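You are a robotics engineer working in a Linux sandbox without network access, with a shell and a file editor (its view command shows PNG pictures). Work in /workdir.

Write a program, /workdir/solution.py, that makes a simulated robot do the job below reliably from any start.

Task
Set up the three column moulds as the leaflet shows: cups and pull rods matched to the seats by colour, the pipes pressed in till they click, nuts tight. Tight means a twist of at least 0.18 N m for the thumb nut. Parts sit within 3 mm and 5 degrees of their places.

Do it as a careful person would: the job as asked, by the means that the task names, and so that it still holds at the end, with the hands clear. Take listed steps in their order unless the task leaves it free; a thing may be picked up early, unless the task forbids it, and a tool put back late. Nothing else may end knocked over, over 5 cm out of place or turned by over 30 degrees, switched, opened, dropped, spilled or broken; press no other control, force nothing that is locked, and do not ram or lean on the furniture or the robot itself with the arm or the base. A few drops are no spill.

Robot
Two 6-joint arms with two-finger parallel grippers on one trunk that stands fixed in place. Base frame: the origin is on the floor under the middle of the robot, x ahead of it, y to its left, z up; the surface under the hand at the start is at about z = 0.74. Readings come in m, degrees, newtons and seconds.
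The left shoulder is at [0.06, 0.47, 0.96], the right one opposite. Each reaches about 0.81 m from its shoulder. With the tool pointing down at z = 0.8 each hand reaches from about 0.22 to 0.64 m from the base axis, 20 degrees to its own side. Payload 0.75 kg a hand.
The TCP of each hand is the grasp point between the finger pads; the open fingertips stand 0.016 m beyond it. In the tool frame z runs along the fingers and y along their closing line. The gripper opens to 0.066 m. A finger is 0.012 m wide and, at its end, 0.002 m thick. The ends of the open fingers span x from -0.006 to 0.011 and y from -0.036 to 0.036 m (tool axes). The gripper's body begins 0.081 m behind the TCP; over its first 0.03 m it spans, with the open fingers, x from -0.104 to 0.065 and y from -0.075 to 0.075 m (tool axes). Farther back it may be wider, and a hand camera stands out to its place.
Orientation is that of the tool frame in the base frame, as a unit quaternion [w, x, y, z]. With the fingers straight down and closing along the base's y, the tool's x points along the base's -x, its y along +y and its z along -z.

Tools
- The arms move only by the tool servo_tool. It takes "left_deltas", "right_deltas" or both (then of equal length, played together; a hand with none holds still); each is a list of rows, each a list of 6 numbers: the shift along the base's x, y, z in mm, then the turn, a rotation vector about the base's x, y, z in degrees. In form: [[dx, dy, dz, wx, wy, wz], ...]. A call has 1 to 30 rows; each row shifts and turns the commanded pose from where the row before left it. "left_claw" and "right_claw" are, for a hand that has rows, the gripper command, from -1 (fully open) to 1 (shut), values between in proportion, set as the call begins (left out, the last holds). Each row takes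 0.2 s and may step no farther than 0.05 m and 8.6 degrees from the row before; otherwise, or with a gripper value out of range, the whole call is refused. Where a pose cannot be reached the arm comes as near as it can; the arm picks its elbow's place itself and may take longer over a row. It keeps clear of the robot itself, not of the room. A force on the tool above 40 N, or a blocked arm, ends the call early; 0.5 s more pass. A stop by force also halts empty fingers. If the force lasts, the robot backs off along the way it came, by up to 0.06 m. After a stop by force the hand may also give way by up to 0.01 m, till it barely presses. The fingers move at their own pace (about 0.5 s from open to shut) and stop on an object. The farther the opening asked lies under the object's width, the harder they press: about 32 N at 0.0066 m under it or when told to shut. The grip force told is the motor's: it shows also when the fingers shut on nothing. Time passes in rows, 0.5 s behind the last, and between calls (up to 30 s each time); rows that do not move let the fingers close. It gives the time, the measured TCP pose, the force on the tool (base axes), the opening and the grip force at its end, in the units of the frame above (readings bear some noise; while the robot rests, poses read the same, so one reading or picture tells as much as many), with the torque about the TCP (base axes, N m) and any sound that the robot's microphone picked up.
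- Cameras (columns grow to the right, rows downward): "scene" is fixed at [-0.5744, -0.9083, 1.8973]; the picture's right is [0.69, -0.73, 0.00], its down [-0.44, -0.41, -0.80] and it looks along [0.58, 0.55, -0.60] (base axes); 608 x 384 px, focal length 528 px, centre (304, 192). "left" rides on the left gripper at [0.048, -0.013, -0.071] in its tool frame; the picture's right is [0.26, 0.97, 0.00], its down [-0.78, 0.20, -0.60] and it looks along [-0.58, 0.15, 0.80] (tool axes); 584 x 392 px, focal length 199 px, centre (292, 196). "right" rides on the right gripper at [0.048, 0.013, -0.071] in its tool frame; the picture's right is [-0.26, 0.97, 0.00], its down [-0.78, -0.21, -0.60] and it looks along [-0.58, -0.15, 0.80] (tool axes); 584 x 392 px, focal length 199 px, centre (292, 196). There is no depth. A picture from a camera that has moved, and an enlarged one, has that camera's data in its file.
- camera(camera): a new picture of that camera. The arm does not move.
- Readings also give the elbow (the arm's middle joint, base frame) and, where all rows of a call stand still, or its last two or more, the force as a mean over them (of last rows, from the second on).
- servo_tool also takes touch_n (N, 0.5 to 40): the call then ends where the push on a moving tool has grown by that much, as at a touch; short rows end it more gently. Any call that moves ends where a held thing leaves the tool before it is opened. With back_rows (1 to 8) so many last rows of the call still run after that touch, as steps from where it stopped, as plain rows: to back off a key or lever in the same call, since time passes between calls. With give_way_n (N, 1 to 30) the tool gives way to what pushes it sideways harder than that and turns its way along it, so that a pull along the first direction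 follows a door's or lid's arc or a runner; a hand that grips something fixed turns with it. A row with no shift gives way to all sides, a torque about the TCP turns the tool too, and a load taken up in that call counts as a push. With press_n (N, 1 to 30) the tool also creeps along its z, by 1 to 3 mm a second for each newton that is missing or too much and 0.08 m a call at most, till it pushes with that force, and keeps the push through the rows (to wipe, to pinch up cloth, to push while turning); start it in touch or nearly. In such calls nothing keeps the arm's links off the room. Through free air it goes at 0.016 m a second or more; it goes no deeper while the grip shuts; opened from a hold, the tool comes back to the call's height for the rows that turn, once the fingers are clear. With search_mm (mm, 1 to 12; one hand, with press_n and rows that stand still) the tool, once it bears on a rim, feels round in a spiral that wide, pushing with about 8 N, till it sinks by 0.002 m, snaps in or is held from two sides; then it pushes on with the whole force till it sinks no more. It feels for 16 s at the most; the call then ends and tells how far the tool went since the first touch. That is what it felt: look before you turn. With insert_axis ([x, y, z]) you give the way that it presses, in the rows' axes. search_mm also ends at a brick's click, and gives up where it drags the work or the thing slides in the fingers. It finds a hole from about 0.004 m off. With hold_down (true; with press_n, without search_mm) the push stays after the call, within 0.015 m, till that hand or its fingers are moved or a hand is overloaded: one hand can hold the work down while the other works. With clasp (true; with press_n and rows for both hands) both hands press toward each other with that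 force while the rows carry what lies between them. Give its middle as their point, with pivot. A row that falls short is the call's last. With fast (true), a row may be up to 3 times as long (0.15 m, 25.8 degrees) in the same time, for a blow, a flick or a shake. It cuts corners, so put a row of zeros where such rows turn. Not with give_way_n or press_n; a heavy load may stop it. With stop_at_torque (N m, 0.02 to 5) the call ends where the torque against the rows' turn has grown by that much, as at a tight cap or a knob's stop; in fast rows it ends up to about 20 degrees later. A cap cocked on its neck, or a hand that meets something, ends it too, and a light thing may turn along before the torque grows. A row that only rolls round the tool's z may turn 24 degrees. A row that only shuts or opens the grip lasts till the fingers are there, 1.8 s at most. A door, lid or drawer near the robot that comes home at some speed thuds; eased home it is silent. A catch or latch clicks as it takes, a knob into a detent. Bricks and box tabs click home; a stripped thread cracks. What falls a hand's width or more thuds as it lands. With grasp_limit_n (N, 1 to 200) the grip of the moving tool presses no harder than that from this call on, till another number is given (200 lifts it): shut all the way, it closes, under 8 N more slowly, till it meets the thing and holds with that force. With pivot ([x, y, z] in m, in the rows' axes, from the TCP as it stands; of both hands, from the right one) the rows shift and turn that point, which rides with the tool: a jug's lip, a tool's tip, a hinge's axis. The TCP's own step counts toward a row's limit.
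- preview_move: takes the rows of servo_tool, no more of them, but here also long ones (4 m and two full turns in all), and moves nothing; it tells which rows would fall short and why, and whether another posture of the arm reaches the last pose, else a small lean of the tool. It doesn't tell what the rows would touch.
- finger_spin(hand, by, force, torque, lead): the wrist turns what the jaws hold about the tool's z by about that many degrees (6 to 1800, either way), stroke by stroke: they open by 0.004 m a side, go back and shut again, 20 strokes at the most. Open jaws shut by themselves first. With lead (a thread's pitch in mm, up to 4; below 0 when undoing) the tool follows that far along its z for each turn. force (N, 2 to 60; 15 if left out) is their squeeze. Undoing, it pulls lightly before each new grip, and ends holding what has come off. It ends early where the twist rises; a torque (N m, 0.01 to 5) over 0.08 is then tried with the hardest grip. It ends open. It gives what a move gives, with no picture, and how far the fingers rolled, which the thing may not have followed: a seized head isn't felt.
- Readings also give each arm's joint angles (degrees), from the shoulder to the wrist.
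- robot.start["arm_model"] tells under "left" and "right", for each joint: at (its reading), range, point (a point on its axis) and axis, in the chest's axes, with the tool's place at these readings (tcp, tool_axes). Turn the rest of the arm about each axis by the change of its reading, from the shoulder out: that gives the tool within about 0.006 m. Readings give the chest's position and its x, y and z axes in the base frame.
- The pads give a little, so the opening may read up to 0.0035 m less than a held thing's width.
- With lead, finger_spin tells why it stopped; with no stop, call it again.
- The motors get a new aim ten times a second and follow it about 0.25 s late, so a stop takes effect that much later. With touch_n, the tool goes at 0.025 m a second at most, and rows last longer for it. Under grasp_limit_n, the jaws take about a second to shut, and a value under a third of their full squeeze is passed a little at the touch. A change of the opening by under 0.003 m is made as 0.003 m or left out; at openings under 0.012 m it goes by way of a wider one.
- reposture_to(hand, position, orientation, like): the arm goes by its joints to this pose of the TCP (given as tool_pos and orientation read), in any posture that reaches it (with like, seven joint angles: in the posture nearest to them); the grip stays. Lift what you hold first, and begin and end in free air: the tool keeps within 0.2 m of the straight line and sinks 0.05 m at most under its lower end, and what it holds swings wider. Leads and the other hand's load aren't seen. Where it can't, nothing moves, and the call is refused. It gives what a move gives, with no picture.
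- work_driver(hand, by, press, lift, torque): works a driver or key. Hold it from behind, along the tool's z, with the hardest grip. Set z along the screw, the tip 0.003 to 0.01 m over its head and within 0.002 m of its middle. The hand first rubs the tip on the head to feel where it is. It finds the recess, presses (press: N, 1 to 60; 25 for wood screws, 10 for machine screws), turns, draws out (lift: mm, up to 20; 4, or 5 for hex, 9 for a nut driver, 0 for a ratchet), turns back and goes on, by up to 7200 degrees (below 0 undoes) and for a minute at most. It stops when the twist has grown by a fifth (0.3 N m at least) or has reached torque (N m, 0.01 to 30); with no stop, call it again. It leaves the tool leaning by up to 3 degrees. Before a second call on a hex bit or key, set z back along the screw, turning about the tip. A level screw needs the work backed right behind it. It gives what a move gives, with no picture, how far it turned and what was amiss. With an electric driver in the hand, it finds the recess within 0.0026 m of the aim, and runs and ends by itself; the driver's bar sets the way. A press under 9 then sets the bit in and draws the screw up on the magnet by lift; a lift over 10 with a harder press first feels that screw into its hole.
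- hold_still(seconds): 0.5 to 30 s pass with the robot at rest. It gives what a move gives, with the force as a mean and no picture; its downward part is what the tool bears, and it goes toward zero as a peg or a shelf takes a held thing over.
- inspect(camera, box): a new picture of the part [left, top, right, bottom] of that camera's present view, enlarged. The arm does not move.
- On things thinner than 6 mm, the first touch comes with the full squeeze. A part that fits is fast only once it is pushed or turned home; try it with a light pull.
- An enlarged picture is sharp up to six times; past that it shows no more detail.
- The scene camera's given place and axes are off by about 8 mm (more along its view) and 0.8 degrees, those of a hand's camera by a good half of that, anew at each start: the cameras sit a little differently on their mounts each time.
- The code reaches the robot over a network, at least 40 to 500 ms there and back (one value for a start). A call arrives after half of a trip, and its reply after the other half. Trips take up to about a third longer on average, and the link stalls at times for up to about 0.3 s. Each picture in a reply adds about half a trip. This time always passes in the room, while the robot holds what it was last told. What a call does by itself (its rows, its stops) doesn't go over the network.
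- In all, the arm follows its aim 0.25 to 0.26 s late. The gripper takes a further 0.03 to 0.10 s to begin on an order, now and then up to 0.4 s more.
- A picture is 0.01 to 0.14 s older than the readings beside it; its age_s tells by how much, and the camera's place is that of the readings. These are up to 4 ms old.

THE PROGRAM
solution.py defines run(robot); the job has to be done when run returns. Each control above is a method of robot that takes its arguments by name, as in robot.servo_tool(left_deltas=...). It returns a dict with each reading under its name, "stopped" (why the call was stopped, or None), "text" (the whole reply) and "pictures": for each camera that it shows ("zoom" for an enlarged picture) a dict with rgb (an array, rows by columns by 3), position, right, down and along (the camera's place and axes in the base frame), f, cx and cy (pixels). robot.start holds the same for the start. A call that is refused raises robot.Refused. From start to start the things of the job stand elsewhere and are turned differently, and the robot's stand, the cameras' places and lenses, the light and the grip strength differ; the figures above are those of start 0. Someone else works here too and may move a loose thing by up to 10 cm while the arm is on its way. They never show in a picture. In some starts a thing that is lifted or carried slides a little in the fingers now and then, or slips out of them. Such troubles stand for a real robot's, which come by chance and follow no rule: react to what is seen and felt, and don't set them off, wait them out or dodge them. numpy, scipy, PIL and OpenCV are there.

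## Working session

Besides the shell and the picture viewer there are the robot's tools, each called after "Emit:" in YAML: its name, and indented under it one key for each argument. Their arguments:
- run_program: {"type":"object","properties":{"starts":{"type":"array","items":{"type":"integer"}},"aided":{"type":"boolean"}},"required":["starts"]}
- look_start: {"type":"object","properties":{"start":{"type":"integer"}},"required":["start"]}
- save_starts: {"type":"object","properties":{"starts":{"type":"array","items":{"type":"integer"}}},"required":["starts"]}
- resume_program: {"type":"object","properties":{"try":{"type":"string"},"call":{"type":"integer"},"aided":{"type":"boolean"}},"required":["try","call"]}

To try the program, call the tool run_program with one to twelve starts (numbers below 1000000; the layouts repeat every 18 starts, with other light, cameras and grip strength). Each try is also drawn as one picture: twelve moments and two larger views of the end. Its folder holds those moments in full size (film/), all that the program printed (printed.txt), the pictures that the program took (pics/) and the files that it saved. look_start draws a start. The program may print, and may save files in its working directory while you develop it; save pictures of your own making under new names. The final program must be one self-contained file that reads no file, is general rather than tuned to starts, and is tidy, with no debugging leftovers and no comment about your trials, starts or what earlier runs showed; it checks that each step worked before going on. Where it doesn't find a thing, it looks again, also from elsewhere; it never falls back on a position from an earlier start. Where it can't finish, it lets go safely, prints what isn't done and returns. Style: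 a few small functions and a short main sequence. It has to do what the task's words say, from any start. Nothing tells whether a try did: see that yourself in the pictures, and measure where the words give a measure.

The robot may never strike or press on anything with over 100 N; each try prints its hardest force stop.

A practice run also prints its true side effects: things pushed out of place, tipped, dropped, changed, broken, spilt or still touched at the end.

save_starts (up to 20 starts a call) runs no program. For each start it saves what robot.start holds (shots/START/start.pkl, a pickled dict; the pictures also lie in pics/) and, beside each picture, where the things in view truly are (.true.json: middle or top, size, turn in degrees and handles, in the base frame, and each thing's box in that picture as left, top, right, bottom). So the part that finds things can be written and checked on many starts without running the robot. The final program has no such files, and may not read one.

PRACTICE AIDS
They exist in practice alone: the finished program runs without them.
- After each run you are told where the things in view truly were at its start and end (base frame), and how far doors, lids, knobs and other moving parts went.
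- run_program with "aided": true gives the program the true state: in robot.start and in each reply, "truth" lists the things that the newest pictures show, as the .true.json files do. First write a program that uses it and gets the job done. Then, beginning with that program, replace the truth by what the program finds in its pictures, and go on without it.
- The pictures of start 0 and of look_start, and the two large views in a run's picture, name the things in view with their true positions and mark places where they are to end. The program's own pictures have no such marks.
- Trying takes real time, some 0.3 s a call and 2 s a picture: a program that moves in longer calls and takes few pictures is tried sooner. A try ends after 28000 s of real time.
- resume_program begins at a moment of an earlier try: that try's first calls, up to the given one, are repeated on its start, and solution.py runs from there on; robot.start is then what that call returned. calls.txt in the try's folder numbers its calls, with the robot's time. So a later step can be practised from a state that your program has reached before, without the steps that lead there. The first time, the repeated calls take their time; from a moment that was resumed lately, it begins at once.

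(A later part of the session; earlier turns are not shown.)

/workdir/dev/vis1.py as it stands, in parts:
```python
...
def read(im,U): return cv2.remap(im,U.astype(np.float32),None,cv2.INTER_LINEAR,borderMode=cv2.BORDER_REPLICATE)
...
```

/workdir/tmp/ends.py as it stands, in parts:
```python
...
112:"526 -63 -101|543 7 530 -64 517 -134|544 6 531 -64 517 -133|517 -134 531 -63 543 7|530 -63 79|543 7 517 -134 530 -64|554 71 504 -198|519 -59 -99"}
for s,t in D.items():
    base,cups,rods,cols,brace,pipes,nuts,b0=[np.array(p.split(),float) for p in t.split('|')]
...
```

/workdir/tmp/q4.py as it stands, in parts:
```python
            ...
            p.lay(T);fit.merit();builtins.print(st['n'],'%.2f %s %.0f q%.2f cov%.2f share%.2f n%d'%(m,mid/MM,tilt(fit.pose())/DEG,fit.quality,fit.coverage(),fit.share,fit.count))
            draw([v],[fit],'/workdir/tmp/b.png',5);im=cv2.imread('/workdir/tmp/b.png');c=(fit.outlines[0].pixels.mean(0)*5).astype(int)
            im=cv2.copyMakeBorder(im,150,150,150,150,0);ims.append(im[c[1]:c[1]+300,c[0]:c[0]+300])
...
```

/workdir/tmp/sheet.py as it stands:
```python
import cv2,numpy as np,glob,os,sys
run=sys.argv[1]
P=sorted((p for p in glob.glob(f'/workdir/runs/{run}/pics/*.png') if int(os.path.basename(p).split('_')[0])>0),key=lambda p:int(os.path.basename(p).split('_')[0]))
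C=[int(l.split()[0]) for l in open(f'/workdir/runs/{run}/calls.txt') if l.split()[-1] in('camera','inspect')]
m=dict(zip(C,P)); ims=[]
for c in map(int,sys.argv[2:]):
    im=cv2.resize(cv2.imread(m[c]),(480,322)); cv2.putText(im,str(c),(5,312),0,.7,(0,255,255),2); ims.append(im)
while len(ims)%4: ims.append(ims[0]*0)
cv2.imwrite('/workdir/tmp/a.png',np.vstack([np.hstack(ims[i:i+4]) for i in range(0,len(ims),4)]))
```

View /workdir/tmp/a.png

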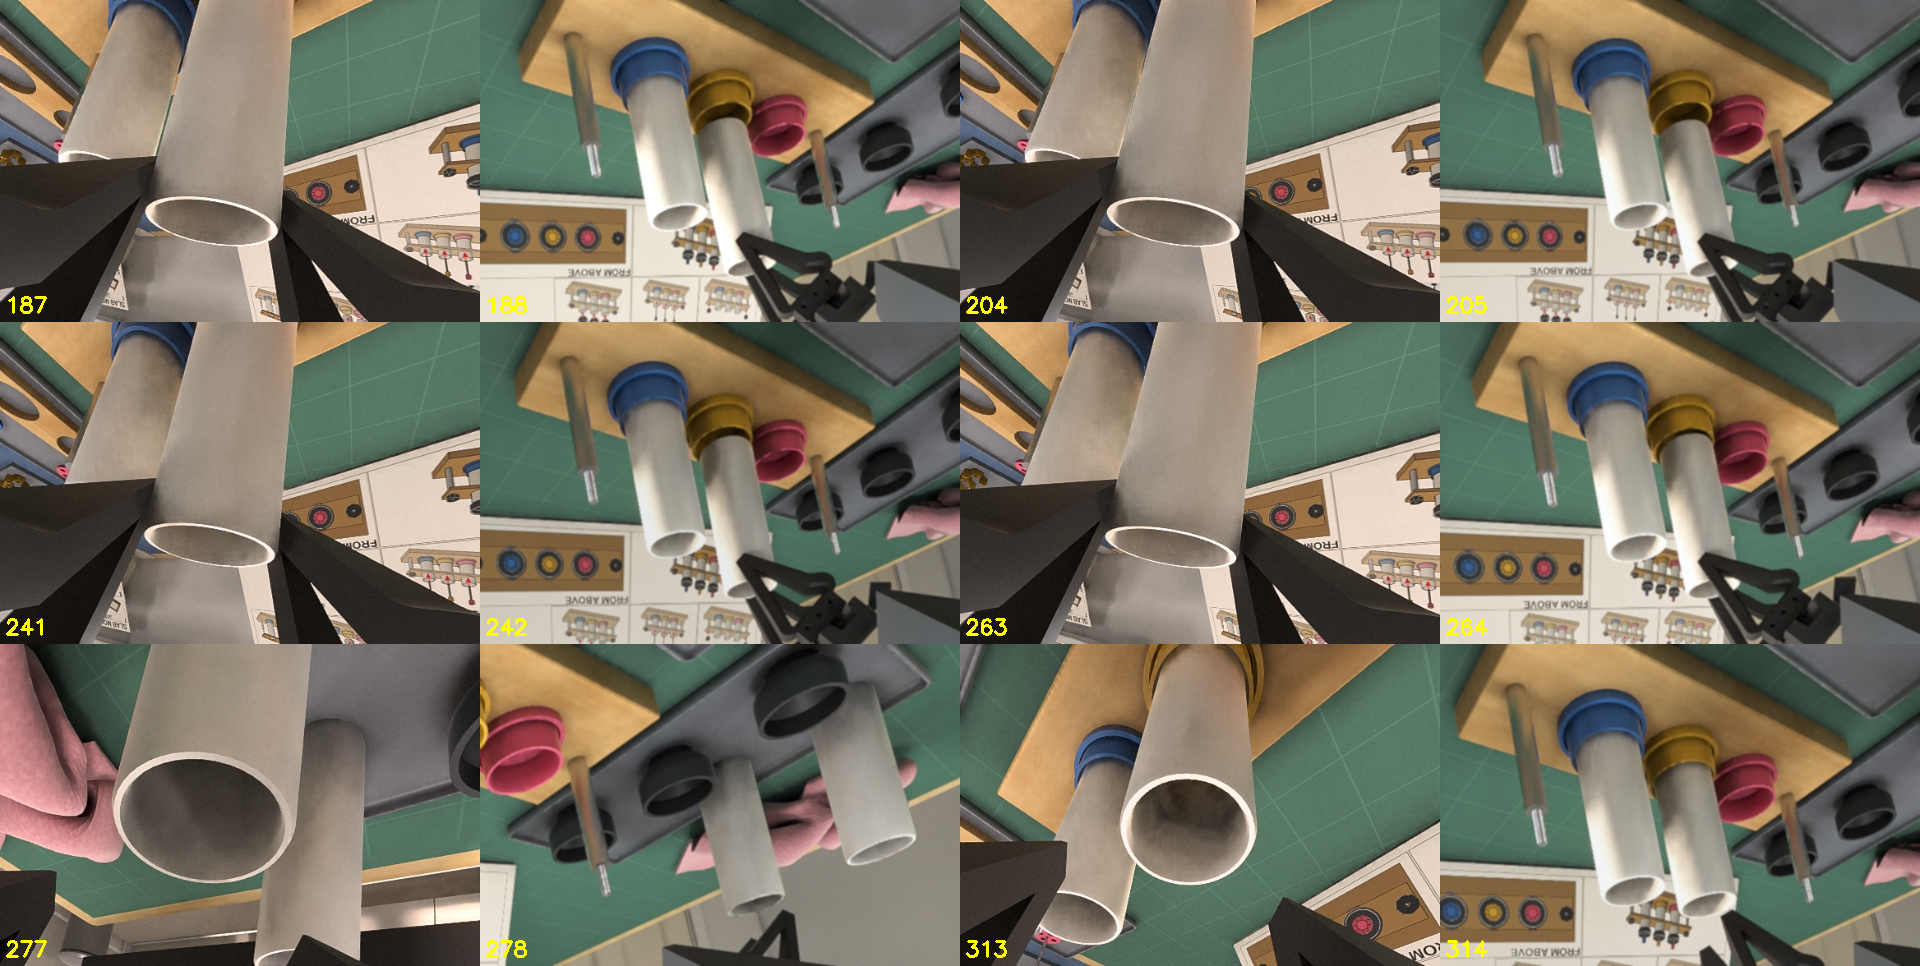

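Emit:
run_program:
  starts: [113,114,115,116,117,118,119,120,121,122,123,124]
  aided: false

```text
start 113: the program ran to its end; ended at 1740 s after 886 calls; force stops 0; side effects: none; picture: runs/029_start113/film.png
truly, at the start (base frame, m): column mould base middle [0.522, 0.052, 0.803], turned -95.0 degrees; pink base cup middle [0.369, 0.074, 0.756], turned 90.0 degrees; pink pull rod middle [0.598, -0.273, 0.833], turned 92.0 degrees; pouring collar middle [0.367, 0.272, 0.761], turned 90.0 degrees; yellow base cup middle [0.389, -0.008, 0.756], turned -136.0 degrees; yellow pull rod middle [0.378, -0.279, 0.833], turned 92.0 degrees; pouring collar middle [0.459, 0.272, 0.761], turned 90.0 degrees; blue base cup middle [0.369, 0.154, 0.756], turned 90.0 degrees; blue pull rod middle [0.488, -0.276, 0.833], turned 92.0 degrees; pouring collar middle [0.551, 0.272, 0.761], turned 90.0 degrees; wooden brace middle [0.485, -0.198, 0.749], turned -178.0 degrees; mould pipe middle [0.367, 0.354, 0.804], turned 90.0 degrees; mould pipe middle [0.432, 0.361, 0.804], turned 147.0 degrees; mould pipe middle [0.551, 0.354, 0.804], turned 90.0 degrees; thumb nut middle [0.308, -0.097, 0.751], turned -97.0 degrees; thumb nut middle [0.393, -0.078, 0.753], turned 90.0 degrees
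truly, at the end (base frame, m): column mould base middle [0.521, 0.055, 0.803], turned -94.0 degrees; pink base cup middle [0.53, 0.126, 0.776], turned 176.0 degrees; pink pull rod middle [0.531, 0.126, 0.857], turned 175.0 degrees; pouring collar middle [0.52, -0.018, 0.895], turned -35.0 degrees; yellow base cup middle [0.525, 0.054, 0.776], turned -118.0 degrees; yellow pull rod middle [0.526, 0.054, 0.857], turned -151.0 degrees; pouring collar middle [0.531, 0.126, 0.895], turned 176.0 degrees; blue base cup middle [0.52, -0.018, 0.776], turned 23.0 degrees; blue pull rod middle [0.52, -0.017, 0.857], turned 27.0 degrees; pouring collar middle [0.525, 0.054, 0.895], turned -169.0 degrees; wooden brace middle [0.525, 0.055, 0.85], turned -94.0 degrees; mould pipe middle [0.53, 0.126, 0.828], turned 87.0 degrees; mould pipe middle [0.52, -0.018, 0.828], turned -100.0 degrees; mould pipe middle [0.525, 0.054, 0.828], turned 90.0 degrees; thumb nut middle [0.514, -0.082, 0.864], turned 82.0 degrees; thumb nut middle [0.534, 0.191, 0.864], turned 82.0 degrees
The three moulds are set up.

start 114: the program ran to its end; ended at 1946 s after 991 calls; force stops 0; side effects: none; picture: runs/029_start114/film.png
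truly, at the start (base frame, m): column mould base middle [0.554, -0.103, 0.803], turned -85.0 degrees; pink base cup middle [0.419, -0.076, 0.756], turned 90.0 degrees; pink pull rod middle [0.643, -0.416, 0.833], turned 97.0 degrees; pouring collar middle [0.438, 0.141, 0.761], turned 90.0 degrees; yellow base cup middle [0.411, -0.154, 0.756], turned 3.0 degrees; yellow pull rod middle [0.425, -0.443, 0.833], turned 97.0 degrees; pouring collar middle [0.53, 0.141, 0.761], turned 90.0 degrees; blue base cup middle [0.419, 0.004, 0.756], turned 90.0 degrees; blue pull rod middle [0.581, -0.428, 0.833], turned 27.0 degrees; pouring collar middle [0.622, 0.141, 0.761], turned 90.0 degrees; wooden brace middle [0.525, -0.352, 0.749], turned -173.0 degrees; mould pipe middle [0.438, 0.223, 0.804], turned 90.0 degrees; mould pipe middle [0.53, 0.223, 0.804], turned 90.0 degrees; mould pipe middle [0.622, 0.223, 0.804], turned 90.0 degrees; thumb nut middle [0.351, -0.243, 0.749], turned -118.0 degrees; thumb nut middle [0.443, -0.228, 0.753], turned 90.0 degrees
truly, at the end (base frame, m): column mould base middle [0.554, -0.108, 0.803], turned -86.0 degrees; pink base cup middle [0.553, -0.036, 0.776], turned 35.0 degrees; pink pull rod middle [0.554, -0.035, 0.857], turned 85.0 degrees; pouring collar middle [0.558, -0.108, 0.895], turned 48.0 degrees; yellow base cup middle [0.558, -0.108, 0.776], turned -53.0 degrees; yellow pull rod middle [0.559, -0.108, 0.857], turned -20.0 degrees; pouring collar middle [0.563, -0.18, 0.895], turned 33.0 degrees; blue base cup middle [0.563, -0.18, 0.776], turned 4.0 degrees; blue pull rod middle [0.564, -0.179, 0.857], turned 44.0 degrees; pouring collar middle [0.552, -0.036, 0.895], turned 109.0 degrees; wooden brace middle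 [0.557, -0.107, 0.85], turned -86.0 degrees; mould pipe middle [0.553, -0.036, 0.828], turned -57.0 degrees; mould pipe middle [0.558, -0.108, 0.828], turned 79.0 degrees; mould pipe middle [0.563, -0.18, 0.828], turned 40.0 degrees; thumb nut middle [0.566, -0.245, 0.864], turned 73.0 degrees; thumb nut middle [0.548, 0.029, 0.864], turned 122.0 degrees
The three moulds are set up.

start 115: the program ran to its end; ended at 2005 s after 949 calls; force stops 0; side effects: none; picture: runs/029_start115/film.png
truly, at the start (base frame, m): column mould base middle [0.51, -0.111, 0.803], turned -92.0 degrees; pink base cup middle [0.369, -0.076, 0.756], turned 90.0 degrees; pink pull rod middle [0.565, -0.417, 0.833], turned 92.0 degrees; pouring collar middle [0.373, 0.14, 0.761], turned 84.0 degrees; yellow base cup middle [0.369, -0.156, 0.756], turned 90.0 degrees; yellow pull rod middle [0.345, -0.424, 0.833], turned 92.0 degrees; pouring collar middle [0.464, 0.131, 0.761], turned 84.0 degrees; blue base cup middle [0.369, 0.004, 0.756], turned 90.0 degrees; blue pull rod middle [0.506, -0.419, 0.833], turned -1.0 degrees; pouring collar middle [0.556, 0.122, 0.761], turned 84.0 degrees; wooden brace middle [0.452, -0.343, 0.749], turned -178.0 degrees; mould pipe middle [0.381, 0.222, 0.804], turned 84.0 degrees; mould pipe middle [0.462, 0.207, 0.766], turned 170.0 degrees; mould pipe middle [0.564, 0.204, 0.804], turned 84.0 degrees; thumb nut middle [0.294, -0.137, 0.749], turned -93.0 degrees; thumb nut middle [0.393, -0.228, 0.753], turned 90.0 degrees
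truly, at the end (base frame, m): column mould base middle [0.517, -0.111, 0.803], turned -93.0 degrees; pink base cup middle [0.524, -0.04, 0.776], turned -151.0 degrees; pink pull rod middle [0.524, -0.041, 0.857], turned -134.0 degrees; pouring collar middle [0.518, -0.183, 0.895], turned 38.0 degrees; yellow base cup middle [0.52, -0.11, 0.776], turned 132.0 degrees; yellow pull rod middle [0.521, -0.109, 0.857], turned -105.0 degrees; pouring collar middle [0.521, -0.11, 0.895], turned 126.0 degrees; blue base cup middle [0.517, -0.183, 0.776], turned -3.0 degrees; blue pull rod middle [0.518, -0.183, 0.857], turned 26.0 degrees; pouring collar middle [0.524, -0.04, 0.895], turned 142.0 degrees; wooden brace middle [0.521, -0.111, 0.85], turned -93.0 degrees; mould pipe middle [0.52, -0.11, 0.828], turned 37.0 degrees; mould pipe middle [0.524, -0.04, 0.828], turned 179.0 degrees; mould pipe middle [0.517, -0.183, 0.828], turned 37.0 degrees; thumb nut middle [0.527, 0.026, 0.864], turned -98.0 degrees; thumb nut middle [0.513, -0.248, 0.864], turned -7.0 degrees
The three moulds are set up.

start 116: the program ran to its end; ended at 2131 s after 1028 calls; force stops 0; side effects: none; picture: runs/029_start116/film.png
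truly, at the start (base frame, m): column mould base middle [0.495, -0.014, 0.803], turned -92.0 degrees; pink base cup middle [0.369, 0.024, 0.756], turned 90.0 degrees; pink pull rod middle [0.569, -0.326, 0.833], turned 90.0 degrees; pouring collar middle [0.365, 0.23, 0.761], turned 89.0 degrees; yellow base cup middle [0.369, -0.056, 0.756], turned 90.0 degrees; yellow pull rod middle [0.349, -0.326, 0.833], turned 90.0 degrees; pouring collar middle [0.457, 0.229, 0.761], turned 89.0 degrees; blue base cup middle [0.369, 0.104, 0.756], turned 90.0 degrees; blue pull rod middle [0.436, -0.311, 0.833], turned -78.0 degrees; pouring collar middle [0.549, 0.228, 0.761], turned 89.0 degrees; wooden brace middle [0.459, -0.248, 0.749], turned -180.0 degrees; mould pipe middle [0.366, 0.312, 0.804], turned 89.0 degrees; mould pipe middle [0.458, 0.311, 0.804], turned 89.0 degrees; mould pipe middle [0.55, 0.31, 0.804], turned 89.0 degrees; thumb nut middle [0.296, -0.021, 0.749], turned -115.0 degrees; thumb nut middle [0.393, -0.128, 0.753], turned 90.0 degrees
truly, at the end (base frame, m): column mould base middle [0.49, -0.014, 0.803], turned -92.0 degrees; pink base cup middle [0.497, 0.058, 0.776], turned -151.0 degrees; pink pull rod middle [0.497, 0.058, 0.857], turned 160.0 degrees; pouring collar middle [0.494, -0.015, 0.895], turned -108.0 degrees; yellow base cup middle [0.493, -0.015, 0.776], turned -28.0 degrees; yellow pull rod middle [0.494, -0.015, 0.857], turned -47.0 degrees; pouring collar middle [0.491, -0.085, 0.895], turned 2.0 degrees; blue base cup middle [0.491, -0.085, 0.776], turned 2.0 degrees; blue pull rod middle [0.49, -0.084, 0.857], turned 160.0 degrees; pouring collar middle [0.496, 0.058, 0.895], turned 117.0 degrees; wooden brace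 middle [0.494, -0.013, 0.85], turned 88.0 degrees; mould pipe middle [0.497, 0.058, 0.828], turned -150.0 degrees; mould pipe middle [0.493, -0.015, 0.828], turned -148.0 degrees; mould pipe middle [0.491, -0.085, 0.828], turned 32.0 degrees; thumb nut middle [0.499, 0.123, 0.864], turned -142.0 degrees; thumb nut middle [0.488, -0.151, 0.864], turned -52.0 degrees
Trouble: the brace does not go over the pipes
The three moulds are set up.

start 117: the program ran to its end; ended at 1984 s after 1069 calls; force stops 0; side effects: none; picture: runs/029_start117/film.png
truly, at the start (base frame, m): column mould base middle [0.525, -0.103, 0.803], turned -91.0 degrees; pink base cup middle [0.384, -0.083, 0.756], turned 23.0 degrees; pink pull rod middle [0.581, -0.427, 0.833], turned 87.0 degrees; pouring collar middle [0.379, 0.126, 0.761], turned 91.0 degrees; yellow base cup middle [0.369, -0.156, 0.756], turned 90.0 degrees; yellow pull rod middle [0.361, -0.417, 0.833], turned 87.0 degrees; pouring collar middle [0.471, 0.128, 0.761], turned 91.0 degrees; blue base cup middle [0.369, 0.004, 0.756], turned 90.0 degrees; blue pull rod middle [0.428, -0.417, 0.833], turned 8.0 degrees; pouring collar middle [0.563, 0.13, 0.761], turned 91.0 degrees; wooden brace middle [0.474, -0.344, 0.749], turned 177.0 degrees; mould pipe middle [0.377, 0.208, 0.804], turned 91.0 degrees; mould pipe middle [0.469, 0.21, 0.804], turned 91.0 degrees; mould pipe middle [0.561, 0.211, 0.804], turned 91.0 degrees; thumb nut middle [0.308, -0.213, 0.751], turned 84.0 degrees; thumb nut middle [0.393, -0.228, 0.753], turned 90.0 degrees
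truly, at the end (base frame, m): column mould base middle [0.529, -0.106, 0.803], turned -96.0 degrees; pink base cup middle [0.54, -0.035, 0.776], turned 136.0 degrees; pink pull rod middle [0.54, -0.036, 0.857], turned 21.0 degrees; pouring collar middle [0.524, -0.177, 0.895], turned 117.0 degrees; yellow base cup middle [0.532, -0.106, 0.776], turned 24.0 degrees; yellow pull rod middle [0.531, -0.105, 0.857], turned -115.0 degrees; pouring collar middle [0.532, -0.105, 0.895], turned 23.0 degrees; blue base cup middle [0.524, -0.177, 0.776], turned -24.0 degrees; blue pull rod middle [0.523, -0.176, 0.857], turned 17.0 degrees; pouring collar middle [0.54, -0.036, 0.895], turned 130.0 degrees; wooden brace middle [0.532, -0.105, 0.85], turned 84.0 degrees; mould pipe middle [0.54, -0.035, 0.828], turned -131.0 degrees; mould pipe middle [0.524, -0.177, 0.828], turned 40.0 degrees; mould pipe middle [0.532, -0.106, 0.828], turned 42.0 degrees; thumb nut middle [0.517, -0.242, 0.864], turned -101.0 degrees; thumb nut middle [0.547, 0.03, 0.864], turned 19.0 degrees
Trouble: the collar is not where it was
The three moulds are set up.

start 118: the program ran to its end; ended at 2104 s after 911 calls; force stops 0; side effects: none; picture: runs/029_start118/film.png
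truly, at the start (base frame, m): column mould base middle [0.5, -0.124, 0.803], turned -87.0 degrees; pink base cup middle [0.369, -0.076, 0.756], turned 90.0 degrees; pink pull rod middle [0.569, -0.426, 0.833], turned 90.0 degrees; pouring collar middle [0.363, 0.155, 0.761], turned 90.0 degrees; yellow base cup middle [0.369, -0.156, 0.756], turned 90.0 degrees; yellow pull rod middle [0.349, -0.426, 0.833], turned 90.0 degrees; pouring collar middle [0.455, 0.154, 0.761], turned 90.0 degrees; blue base cup middle [0.369, 0.004, 0.756], turned 90.0 degrees; blue pull rod middle [0.474, -0.411, 0.833], turned 1.0 degrees; pouring collar middle [0.547, 0.154, 0.761], turned 90.0 degrees; wooden brace middle [0.459, -0.348, 0.749], turned 180.0 degrees; mould pipe middle [0.363, 0.237, 0.804], turned 90.0 degrees; mould pipe middle [0.426, 0.225, 0.766], turned 30.0 degrees; mould pipe middle [0.547, 0.236, 0.804], turned 90.0 degrees; thumb nut middle [0.308, -0.183, 0.751], turned -34.0 degrees; thumb nut middle [0.393, -0.228, 0.753], turned 90.0 degrees
truly, at the end (base frame, m): column mould base middle [0.504, -0.122, 0.803], turned -88.0 degrees; pink base cup middle [0.505, -0.05, 0.776], turned 77.0 degrees; pink pull rod middle [0.506, -0.05, 0.857], turned 49.0 degrees; pouring collar middle [0.51, -0.193, 0.895], turned 34.0 degrees; yellow base cup middle [0.507, -0.121, 0.776], turned -15.0 degrees; yellow pull rod middle [0.507, -0.121, 0.857], turned 109.0 degrees; pouring collar middle [0.506, -0.05, 0.895], turned -161.0 degrees; blue base cup middle [0.509, -0.193, 0.776], turned -10.0 degrees; blue pull rod middle [0.51, -0.193, 0.857], turned 20.0 degrees; pouring collar middle [0.507, -0.121, 0.895], turned 63.0 degrees; wooden brace middle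 [0.508, -0.121, 0.85], turned -88.0 degrees; mould pipe middle [0.507, -0.121, 0.828], turned 47.0 degrees; mould pipe middle [0.505, -0.05, 0.828], turned 142.0 degrees; mould pipe middle [0.509, -0.193, 0.828], turned 35.0 degrees; thumb nut middle [0.503, 0.015, 0.864], turned 125.0 degrees; thumb nut middle [0.511, -0.259, 0.864], turned -93.0 degrees
The three moulds are set up.

start 119: the program ran to its end; ended at 1825 s after 913 calls; force stops 0; side effects: none; picture: runs/029_start119/film.png
truly, at the start (base frame, m): column mould base middle [0.519, -0.118, 0.803], turned -95.0 degrees; pink base cup middle [0.388, -0.066, 0.756], turned -105.0 degrees; pink pull rod middle [0.561, -0.422, 0.833], turned 92.0 degrees; pouring collar middle [0.363, 0.115, 0.761], turned 92.0 degrees; yellow base cup middle [0.388, -0.141, 0.756], turned 174.0 degrees; yellow pull rod middle [0.341, -0.428, 0.833], turned 92.0 degrees; pouring collar middle [0.455, 0.117, 0.761], turned 92.0 degrees; blue base cup middle [0.369, 0.004, 0.756], turned 90.0 degrees; blue pull rod middle [0.464, -0.435, 0.833], turned -177.0 degrees; pouring collar middle [0.547, 0.12, 0.761], turned 92.0 degrees; wooden brace middle [0.449, -0.347, 0.749], turned -178.0 degrees; mould pipe middle [0.36, 0.197, 0.804], turned 92.0 degrees; mould pipe middle [0.428, 0.215, 0.804], turned -145.0 degrees; mould pipe middle [0.544, 0.202, 0.804], turned 92.0 degrees; thumb nut middle [0.308, -0.197, 0.751], turned 82.0 degrees; thumb nut middle [0.393, -0.228, 0.753], turned 90.0 degrees
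truly, at the end (base frame, m): column mould base middle [0.528, -0.117, 0.803], turned -101.0 degrees; pink base cup middle [0.544, -0.047, 0.776], turned -12.0 degrees; pink pull rod middle [0.544, -0.047, 0.857], turned -159.0 degrees; pouring collar middle [0.518, -0.189, 0.895], turned 66.0 degrees; yellow base cup middle [0.531, -0.117, 0.776], turned 119.0 degrees; yellow pull rod middle [0.532, -0.117, 0.857], turned -40.0 degrees; pouring collar middle [0.532, -0.117, 0.895], turned 36.0 degrees; blue base cup middle [0.518, -0.188, 0.776], turned -26.0 degrees; blue pull rod middle [0.519, -0.188, 0.857], turned -128.0 degrees; pouring collar middle [0.544, -0.047, 0.895], turned 155.0 degrees; wooden brace middle [0.532, -0.117, 0.85], turned -101.0 degrees; mould pipe middle [0.531, -0.117, 0.828], turned 35.0 degrees; mould pipe middle [0.544, -0.047, 0.828], turned 53.0 degrees; mould pipe middle [0.518, -0.188, 0.828], turned 50.0 degrees; thumb nut middle [0.557, 0.017, 0.864], turned 81.0 degrees; thumb nut middle [0.505, -0.252, 0.864], turned 30.0 degrees
The three moulds are set up.

start 120: the program ran to its end; ended at 1964 s after 1012 calls; force stops 0; side effects: none; picture: runs/029_start120/film.png
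truly, at the start (base frame, m): column mould base middle [0.505, -0.107, 0.803], turned -91.0 degrees; pink base cup middle [0.369, -0.076, 0.756], turned 90.0 degrees; pink pull rod middle [0.607, -0.427, 0.833], turned 88.0 degrees; pouring collar middle [0.367, 0.127, 0.761], turned 90.0 degrees; yellow base cup middle [0.369, -0.156, 0.756], turned 90.0 degrees; yellow pull rod middle [0.387, -0.42, 0.833], turned 88.0 degrees; pouring collar middle [0.459, 0.127, 0.761], turned 90.0 degrees; blue base cup middle [0.369, 0.004, 0.756], turned 90.0 degrees; blue pull rod middle [0.497, -0.424, 0.833], turned 88.0 degrees; pouring collar middle [0.551, 0.126, 0.761], turned 90.0 degrees; wooden brace middle [0.5, -0.346, 0.749], turned 178.0 degrees; mould pipe middle [0.367, 0.209, 0.804], turned 90.0 degrees; mould pipe middle [0.467, 0.223, 0.766], turned 99.0 degrees; mould pipe middle [0.551, 0.208, 0.804], turned 90.0 degrees; thumb nut middle [0.292, -0.238, 0.749], turned 174.0 degrees; thumb nut middle [0.393, -0.228, 0.753], turned 90.0 degrees
truly, at the end (base frame, m): column mould base middle [0.511, -0.113, 0.803], turned -100.0 degrees; pink base cup middle [0.526, -0.043, 0.776], turned -168.0 degrees; pink pull rod middle [0.526, -0.044, 0.857], turned -179.0 degrees; pouring collar middle [0.502, -0.184, 0.895], turned 52.0 degrees; yellow base cup middle [0.514, -0.113, 0.776], turned 107.0 degrees; yellow pull rod middle [0.513, -0.112, 0.857], turned -87.0 degrees; pouring collar middle [0.515, -0.113, 0.895], turned 110.0 degrees; blue base cup middle [0.502, -0.184, 0.776], turned -32.0 degrees; blue pull rod middle [0.502, -0.183, 0.857], turned 110.0 degrees; pouring collar middle [0.527, -0.044, 0.895], turned 139.0 degrees; wooden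 brace middle [0.514, -0.113, 0.85], turned -99.0 degrees; mould pipe middle [0.514, -0.113, 0.828], turned 48.0 degrees; mould pipe middle [0.526, -0.043, 0.828], turned 103.0 degrees; mould pipe middle [0.502, -0.184, 0.828], turned 32.0 degrees; thumb nut middle [0.537, 0.021, 0.864], turned 166.0 degrees; thumb nut middle [0.491, -0.249, 0.864], turned -59.0 degrees
Trouble: no pipe is in sight
The three moulds are set up.

start 121: the program ran to its end; ended at 1639 s after 865 calls; force stops 0; side effects: none; picture: runs/029_start121/film.png
truly, at the start (base frame, m): column mould base middle [0.457, -0.046, 0.803], turned -88.0 degrees; pink base cup middle [0.319, -0.026, 0.756], turned 90.0 degrees; pink pull rod middle [0.539, -0.388, 0.833], turned 86.0 degrees; pouring collar middle [0.335, 0.181, 0.761], turned 92.0 degrees; yellow base cup middle [0.329, -0.091, 0.756], turned -88.0 degrees; yellow pull rod middle [0.32, -0.373, 0.833], turned 86.0 degrees; pouring collar middle [0.434, 0.197, 0.761], turned 166.0 degrees; blue base cup middle [0.319, 0.054, 0.756], turned 90.0 degrees; blue pull rod middle [0.43, -0.38, 0.833], turned 86.0 degrees; pouring collar middle [0.519, 0.189, 0.761], turned 92.0 degrees; wooden brace middle [0.435, -0.303, 0.749], turned 176.0 degrees; mould pipe middle [0.332, 0.263, 0.804], turned 92.0 degrees; mould pipe middle [0.423, 0.267, 0.804], turned 92.0 degrees; mould pipe middle [0.515, 0.271, 0.804], turned 92.0 degrees; thumb nut middle [0.29, -0.151, 0.753], turned 176.0 degrees; thumb nut middle [0.343, -0.178, 0.753], turned 90.0 degrees
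truly, at the end (base frame, m): column mould base middle [0.454, -0.045, 0.803], turned -88.0 degrees; pink base cup middle [0.455, 0.026, 0.776], turned -178.0 degrees; pink pull rod middle [0.456, 0.027, 0.857], turned -120.0 degrees; pouring collar middle [0.461, -0.117, 0.895], turned 20.0 degrees; yellow base cup middle [0.458, -0.045, 0.776], turned -42.0 degrees; yellow pull rod middle [0.459, -0.044, 0.857], turned -104.0 degrees; pouring collar middle [0.455, 0.026, 0.895], turned -57.0 degrees; blue base cup middle [0.461, -0.117, 0.776], turned -13.0 degrees; blue pull rod middle [0.461, -0.116, 0.857], turned 135.0 degrees; pouring collar middle [0.458, -0.045, 0.895], turned -175.0 degrees; wooden brace middle [0.458, -0.046, 0.85], turned 92.0 degrees; mould pipe middle [0.455, 0.026, 0.828], turned 50.0 degrees; mould pipe middle [0.458, -0.045, 0.828], turned -72.0 degrees; mould pipe middle [0.461, -0.117, 0.828], turned 120.0 degrees; thumb nut middle [0.452, 0.092, 0.864], turned 95.0 degrees; thumb nut middle [0.463, -0.182, 0.864], turned 42.0 degrees
Trouble: the left arm was stopped: stopped in row 5 (left hand): the held thing left the tool; the commanded pose is now the measured one
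The three moulds are set up.

start 122: the program ran to its end; ended at 1818 s after 952 calls; force stops 0; side effects: none; picture: runs/029_start122/film.png
truly, at the start (base frame, m): column mould base middle [0.529, -0.111, 0.803], turned -92.0 degrees; pink base cup middle [0.382, -0.08, 0.756], turned 106.0 degrees; pink pull rod middle [0.612, -0.427, 0.833], turned 88.0 degrees; pouring collar middle [0.394, 0.131, 0.761], turned 92.0 degrees; yellow base cup middle [0.369, -0.156, 0.756], turned 90.0 degrees; yellow pull rod middle [0.392, -0.42, 0.833], turned 88.0 degrees; pouring collar middle [0.495, 0.136, 0.761], turned -150.0 degrees; blue base cup middle [0.369, 0.004, 0.756], turned 90.0 degrees; blue pull rod middle [0.474, -0.432, 0.833], turned 147.0 degrees; pouring collar middle [0.578, 0.139, 0.761], turned 92.0 degrees; wooden brace middle [0.505, -0.346, 0.749], turned 178.0 degrees; mould pipe middle [0.39, 0.213, 0.804], turned 92.0 degrees; mould pipe middle [0.482, 0.217, 0.804], turned 92.0 degrees; mould pipe middle [0.574, 0.221, 0.804], turned 92.0 degrees; thumb nut middle [0.295, -0.238, 0.749], turned 118.0 degrees; thumb nut middle [0.393, -0.228, 0.753], turned 90.0 degrees
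truly, at the end (base frame, m): column mould base middle [0.55, -0.111, 0.803], turned -100.0 degrees; pink base cup middle [0.566, -0.041, 0.776], turned -143.0 degrees; pink pull rod middle [0.567, -0.04, 0.857], turned 62.0 degrees; pouring collar middle [0.541, -0.183, 0.895], turned 81.0 degrees; yellow base cup middle [0.553, -0.111, 0.776], turned 15.0 degrees; yellow pull rod middle [0.553, -0.112, 0.857], turned -43.0 degrees; pouring collar middle [0.553, -0.112, 0.895], turned 169.0 degrees; blue base cup middle [0.541, -0.182, 0.776], turned -24.0 degrees; blue pull rod middle [0.542, -0.182, 0.857], turned 151.0 degrees; pouring collar middle [0.566, -0.041, 0.895], turned 113.0 degrees; wooden brace middle [0.553, -0.111, 0.85], turned 80.0 degrees; mould pipe middle [0.566, -0.041, 0.828], turned -128.0 degrees; mould pipe middle [0.541, -0.182, 0.828], turned 38.0 degrees; mould pipe middle [0.553, -0.111, 0.828], turned 37.0 degrees; thumb nut middle [0.529, -0.247, 0.864], turned 75.0 degrees; thumb nut middle [0.576, 0.023, 0.864], turned 23.0 degrees
The three moulds are set up.

start 123: the program ran to its end; ended at 1792 s after 911 calls; force stops 0; side effects: none; picture: runs/029_start123/film.png
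truly, at the start (base frame, m): column mould base middle [0.501, -0.102, 0.803], turned -89.0 degrees; pink base cup middle [0.369, -0.076, 0.756], turned 90.0 degrees; pink pull rod middle [0.596, -0.423, 0.833], turned 91.0 degrees; pouring collar middle [0.392, 0.148, 0.761], turned 84.0 degrees; yellow base cup middle [0.369, -0.156, 0.756], turned 90.0 degrees; yellow pull rod middle [0.376, -0.426, 0.833], turned 91.0 degrees; pouring collar middle [0.482, 0.149, 0.761], turned 4.0 degrees; blue base cup middle [0.369, 0.004, 0.756], turned 90.0 degrees; blue pull rod middle [0.441, -0.432, 0.833], turned 136.0 degrees; pouring collar middle [0.575, 0.13, 0.761], turned 84.0 degrees; wooden brace middle [0.485, -0.346, 0.749], turned -179.0 degrees; mould pipe middle [0.4, 0.23, 0.804], turned 84.0 degrees; mould pipe middle [0.492, 0.221, 0.804], turned 84.0 degrees; mould pipe middle [0.584, 0.212, 0.804], turned 84.0 degrees; thumb nut middle [0.289, -0.222, 0.749], turned -163.0 degrees; thumb nut middle [0.393, -0.228, 0.753], turned 90.0 degrees
truly, at the end (base frame, m): column mould base middle [0.497, -0.102, 0.803], turned -93.0 degrees; pink base cup middle [0.504, -0.031, 0.776], turned -154.0 degrees; pink pull rod middle [0.505, -0.03, 0.857], turned 149.0 degrees; pouring collar middle [0.497, -0.174, 0.895], turned 38.0 degrees; yellow base cup middle [0.5, -0.102, 0.776], turned 118.0 degrees; yellow pull rod middle [0.5, -0.102, 0.857], turned -120.0 degrees; pouring collar middle [0.499, -0.102, 0.895], turned 32.0 degrees; blue base cup middle [0.497, -0.174, 0.776], turned -4.0 degrees; blue pull rod middle [0.497, -0.173, 0.857], turned 164.0 degrees; pouring collar middle [0.505, -0.031, 0.895], turned 98.0 degrees; wooden brace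 middle [0.5, -0.102, 0.85], turned 87.0 degrees; mould pipe middle [0.5, -0.102, 0.828], turned 52.0 degrees; mould pipe middle [0.504, -0.031, 0.828], turned 170.0 degrees; mould pipe middle [0.497, -0.174, 0.828], turned 67.0 degrees; thumb nut middle [0.507, 0.034, 0.864], turned -142.0 degrees; thumb nut middle [0.493, -0.239, 0.864], turned -52.0 degrees
The three moulds are set up.

start 124: the program ran to its end; ended at 1699 s after 881 calls; force stops 0; side effects: none; picture: runs/029_start124/film.png
truly, at the start (base frame, m): column mould base middle [0.499, 0.054, 0.803], turned -87.0 degrees; pink base cup middle [0.369, 0.074, 0.756], turned 90.0 degrees; pink pull rod middle [0.607, -0.269, 0.833], turned 92.0 degrees; pouring collar middle [0.391, 0.278, 0.761], turned 95.0 degrees; yellow base cup middle [0.369, -0.006, 0.756], turned 90.0 degrees; yellow pull rod middle [0.387, -0.276, 0.833], turned 92.0 degrees; pouring collar middle [0.482, 0.286, 0.761], turned 95.0 degrees; blue base cup middle [0.369, 0.154, 0.756], turned 90.0 degrees; blue pull rod middle [0.544, -0.275, 0.833], turned 19.0 degrees; pouring collar middle [0.574, 0.293, 0.761], turned 95.0 degrees; wooden brace middle [0.494, -0.194, 0.749], turned -178.0 degrees; mould pipe middle [0.384, 0.36, 0.804], turned 95.0 degrees; mould pipe middle [0.476, 0.367, 0.804], turned 95.0 degrees; mould pipe middle [0.567, 0.375, 0.804], turned 95.0 degrees; thumb nut middle [0.294, -0.086, 0.749], turned 57.0 degrees; thumb nut middle [0.393, -0.078, 0.753], turned 90.0 degrees
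truly, at the end (base frame, m): column mould base middle [0.495, 0.053, 0.803], turned -88.0 degrees; pink base cup middle [0.495, 0.125, 0.776], turned 167.0 degrees; pink pull rod middle [0.496, 0.124, 0.857], turned 154.0 degrees; pouring collar middle [0.5, -0.019, 0.895], turned 6.0 degrees; yellow base cup middle [0.498, 0.053, 0.776], turned 110.0 degrees; yellow pull rod middle [0.497, 0.053, 0.857], turned -116.0 degrees; pouring collar middle [0.497, 0.053, 0.895], turned -114.0 degrees; blue base cup middle [0.5, -0.018, 0.776], turned -132.0 degrees; blue pull rod middle [0.5, -0.017, 0.857], turned 83.0 degrees; pouring collar middle [0.496, 0.124, 0.895], turned 67.0 degrees; wooden brace middle [0.499, 0.054, 0.85], turned -88.0 degrees; mould pipe middle [0.495, 0.125, 0.828], turned 67.0 degrees; mould pipe middle [0.5, -0.018, 0.828], turned -144.0 degrees; mould pipe middle [0.498, 0.053, 0.828], turned 55.0 degrees; thumb nut middle [0.493, 0.19, 0.864], turned 43.0 degrees; thumb nut middle [0.503, -0.084, 0.864], turned 50.0 degrees
The three moulds are set up.
```

```bash
cd /workdir; cmp solution.py runs/029_start124/solution.py && echo same-as-run; python3 - <<'E'
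s=open('tmp/ends.py').read()
new='''D={
113:"521 55 -94|530 126 525 54 520 -18|531 126 526 54 520 -17|520 -18 531 126 525 54|525 55 -94|530 126 520 -18 525 54|514 -82 534 191|522 52 -95",
114:"554 -108 -86|553 -36 558 -108 563 -180|554 -35 559 -108 564 -179|558 -108 563 -180 552 -36|557 -107 -86|553 -36 558 -108 563 -180|566 -245 548 29|554 -103 -85",
115:"517 -111 -93|524 -40 520 -110 517 -183|524 -41 521 -109 518 -183|518 -183 521 -110 524 -40|521 -111 -93|520 -110 524 -40 517 -183|527 26 513 -248|510 -111 -92",
116:"490 -14 -92|497 58 493 -15 491 -85|497 58 494 -15 490 -84|494 -15 491 -85 496 58|494 -13 88|497 58 493 -15 491 -85|499 123 488 -151|495 -14 -92",
117:"529 -106 -96|540 -35 532 -106 524 -177|540 -36 531 -105 523 -176|524 -177 532 -105 540 -36|532 -105 84|540 -35 524 -177 532 -106|517 -242 547 30|525 -103 -91",
118:"504 -122 -88|505 -50 507 -121 509 -193|506 -50 507 -121 510 -193|510 -193 506 -50 507 -121|508 -121 -88|507 -121 505 -50 509 -193|503 15 511 -259|500 -124 -87",
119:"528 -117 -101|544 -47 531 -117 518 -188|544 -47 532 -117 519 -188|518 -189 532 -117 544 -47|532 -117 -101|531 -117 544 -47 518 -188|557 17 505 -252|519 -118 -95",
120:"511 -113 -100|526 -43 514 -113 502 -184|526 -44 513 -112 502 -183|502 -184 515 -113 527 -44|514 -113 -99|514 -113 526 -43 502 -184|537 21 491 -249|505 -107 -91",
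121:"454 -45 -88|455 26 458 -45 461 -117|456 27 459 -44 461 -116|461 -117 455 26 458 -45|458 -46 92|455 26 458 -45 461 -117|452 92 463 -182|457 -46 -88",
122:"550 -111 -100|566 -41 553 -111 541 -182|567 -40 553 -112 542 -182|541 -183 553 -112 566 -41|553 -111 80|566 -41 541 -182 553 -111|529 -247 576 23|529 -111 -92",
123:"497 -102 -93|504 -31 500 -102 497 -174|505 -30 500 -102 497 -173|497 -174 499 -102 505 -31|500 -102 87|500 -102 504 -31 497 -174|507 34 493 -239|501 -102 -89",
124:"495 53 -88|495 125 498 53 500 -18|496 124 497 53 500 -17|500 -19 497 53 496 124|499 54 -88|495 125 500 -18 498 53|493 190 503 -84|499 54 -87"}
'''
exec(s[:s.index('D={')]+new+s[s.index('for s,t in'):])
import cv2,glob
ims=[]
for s in range(113,125):
    im=cv2.resize(cv2.imread(sorted(glob.glob(f'runs/029_start{s}/film/11_*.png'))[0]),(480,300)); cv2.putText(im,str(s),(5,290),0,.7,(0,255,255),2); ims.append(im)
cv2.imwrite('tmp/b.png',np.vstack([np.hstack(ims[i:i+4]) for i in (0,4,8)]))
E
grep -n -i -E "stop|left the" runs/029_start121/calls.txt | head -5; grep -c . runs/029_start121/calls.txt
```

```text
same-as-run
113 cups 1.4 rods 2.2 pipes 1.4 collars 2.1 brace 1.0/0 deg nuts 0.6 | base moved 3 mm 1 deg
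114 cups 1.1 rods 2.2 pipes 1.1 collars 1.1 brace 0.8/0 deg nuts 0.8 | base moved 5 mm 1 deg
115 cups 1.2 rods 2.4 pipes 1.2 collars 1.8 brace 1.0/0 deg nuts 0.4 | base moved 7 mm 1 deg
116 cups 1.5 rods 2.1 pipes 1.5 collars 1.3 brace 1.5/0 deg nuts 1.2 | base moved 5 mm 0 deg
117 cups 1.0 rods 2.4 pipes 1.0 collars 1.4 brace 1.3/0 deg nuts 0.9 | base moved 5 mm 5 deg
118 cups 1.0 rods 1.5 pipes 1.0 collars 1.5 brace 1.3/0 deg nuts 0.8 | base moved 4 mm 1 deg
119 cups 0.8 rods 1.8 pipes 0.8 collars 1.2 brace 1.2/0 deg nuts 0.2 | base moved 9 mm 6 deg
120 cups 0.7 rods 1.8 pipes 0.7 collars 1.5 brace 0.5/1 deg nuts 1.0 | base moved 8 mm 9 deg
121 cups 1.5 rods 2.2 pipes 1.5 collars 1.5 brace 1.5/0 deg nuts 1.2 | base moved 3 mm 0 deg
122 cups 0.7 rods 1.7 pipes 0.7 collars 0.8 brace 0.5/0 deg nuts 0.8 | base moved 21 mm 8 deg
123 cups 0.8 rods 1.3 pipes 0.8 collars 1.4 brace 0.2/0 deg nuts 0.7 | base moved 4 mm 4 deg
124 cups 1.0 rods 1.9 pipes 1.0 collars 1.2 brace 1.3/0 deg nuts 0.3 | base moved 4 mm 1 deg
865
```

View /workdir/tmp/b.png

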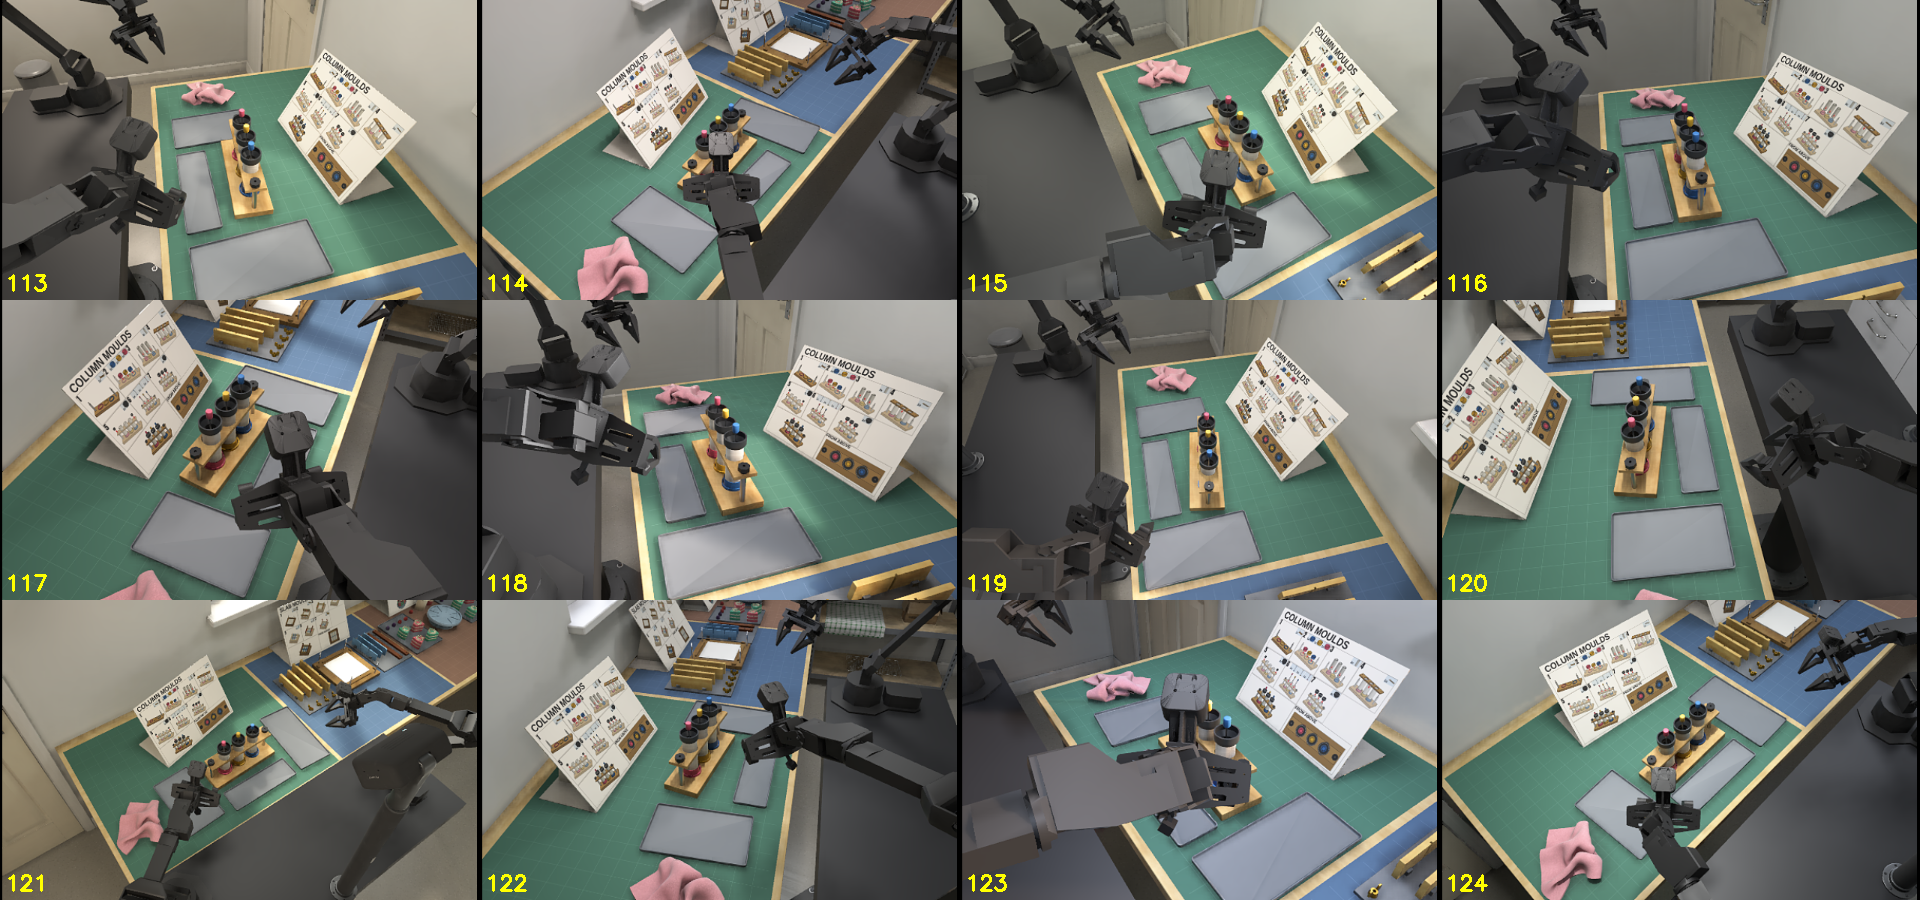

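View /workdir/runs/029_start121/film.png

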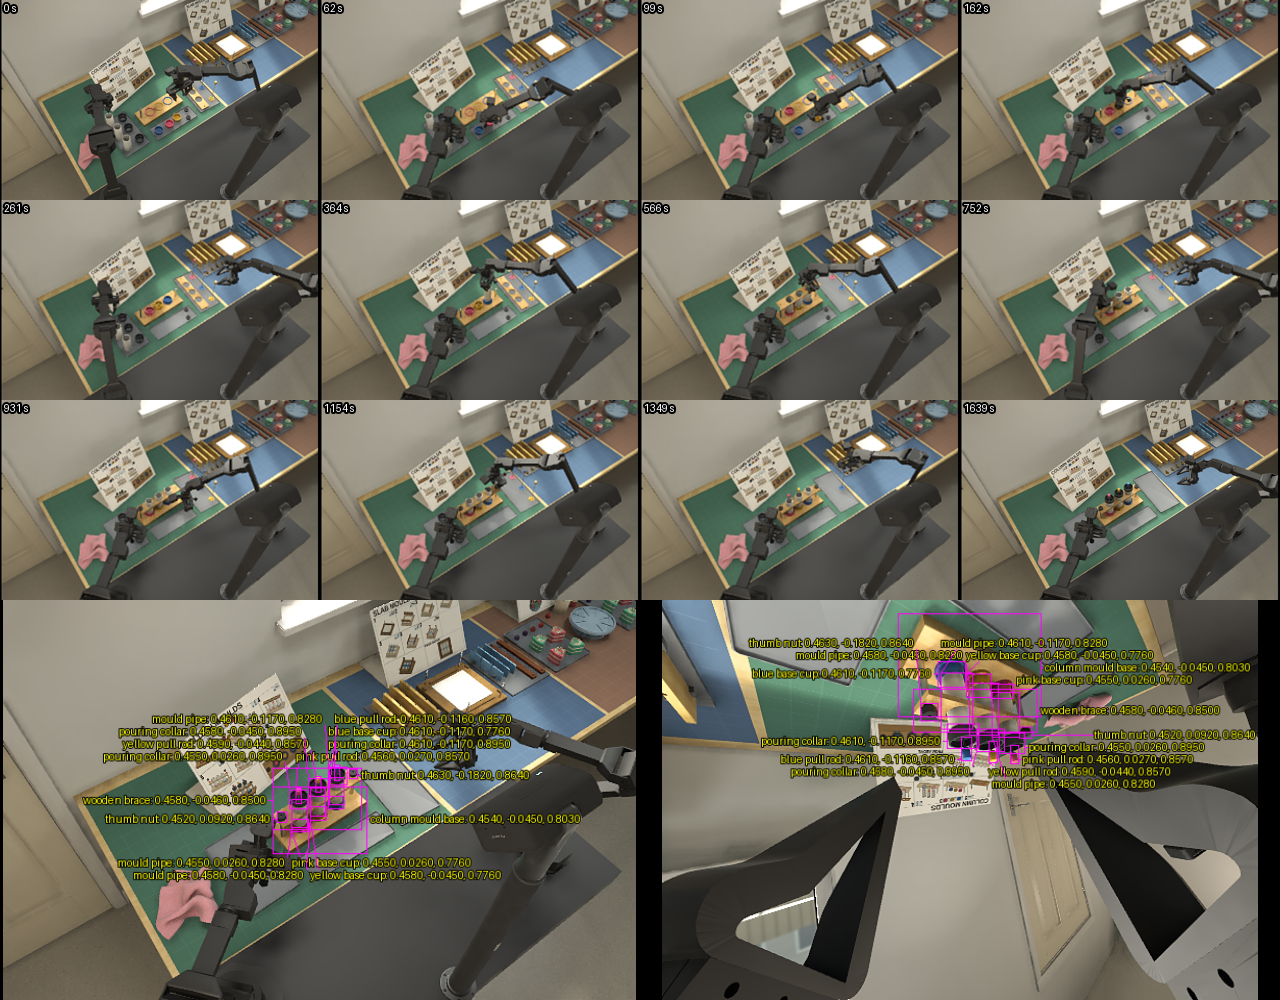

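```bash
cd /workdir; L=$(awk '$2>222 && $2<335 && ($4=="camera"||$4=="inspect"){printf "%s ",$1}' runs/029_start121/calls.txt); echo $L; awk '$2>222 && $2<335{printf "%s:%d%s ",$1,$2,substr($4,1,1)}' runs/029_start121/calls.txt; python3 tmp/sheet.py 029_start121 $(echo $L | cut -d' ' -f1-16)
```

```text
130 132 134 143 145 147 155 156 161 162 164 166 168 176 177 179 180
129:225s 130:225c 131:228s 132:228c 133:231s 134:231c 135:233s 136:236s 137:238s 138:240s 139:242s 140:244s 141:247s 142:249s 143:249i 144:260s 145:260c 146:263s 147:263c 148:266s 149:269s 150:271s 151:273s 152:275s 153:276s 154:281s 155:281i 156:281i 157:285s 158:287s 159:289s 160:292s 161:292i 162:292i 163:297s 164:297c 165:301s 166:301c 167:303s 168:304c 169:306s 170:308s 171:310s 172:312s 173:314s 174:316s 175:318s 176:318i 177:318i 178:322s 179:322i 180:322i 181:325s 182:327s 183:329s 184:331s 185:332s 
```

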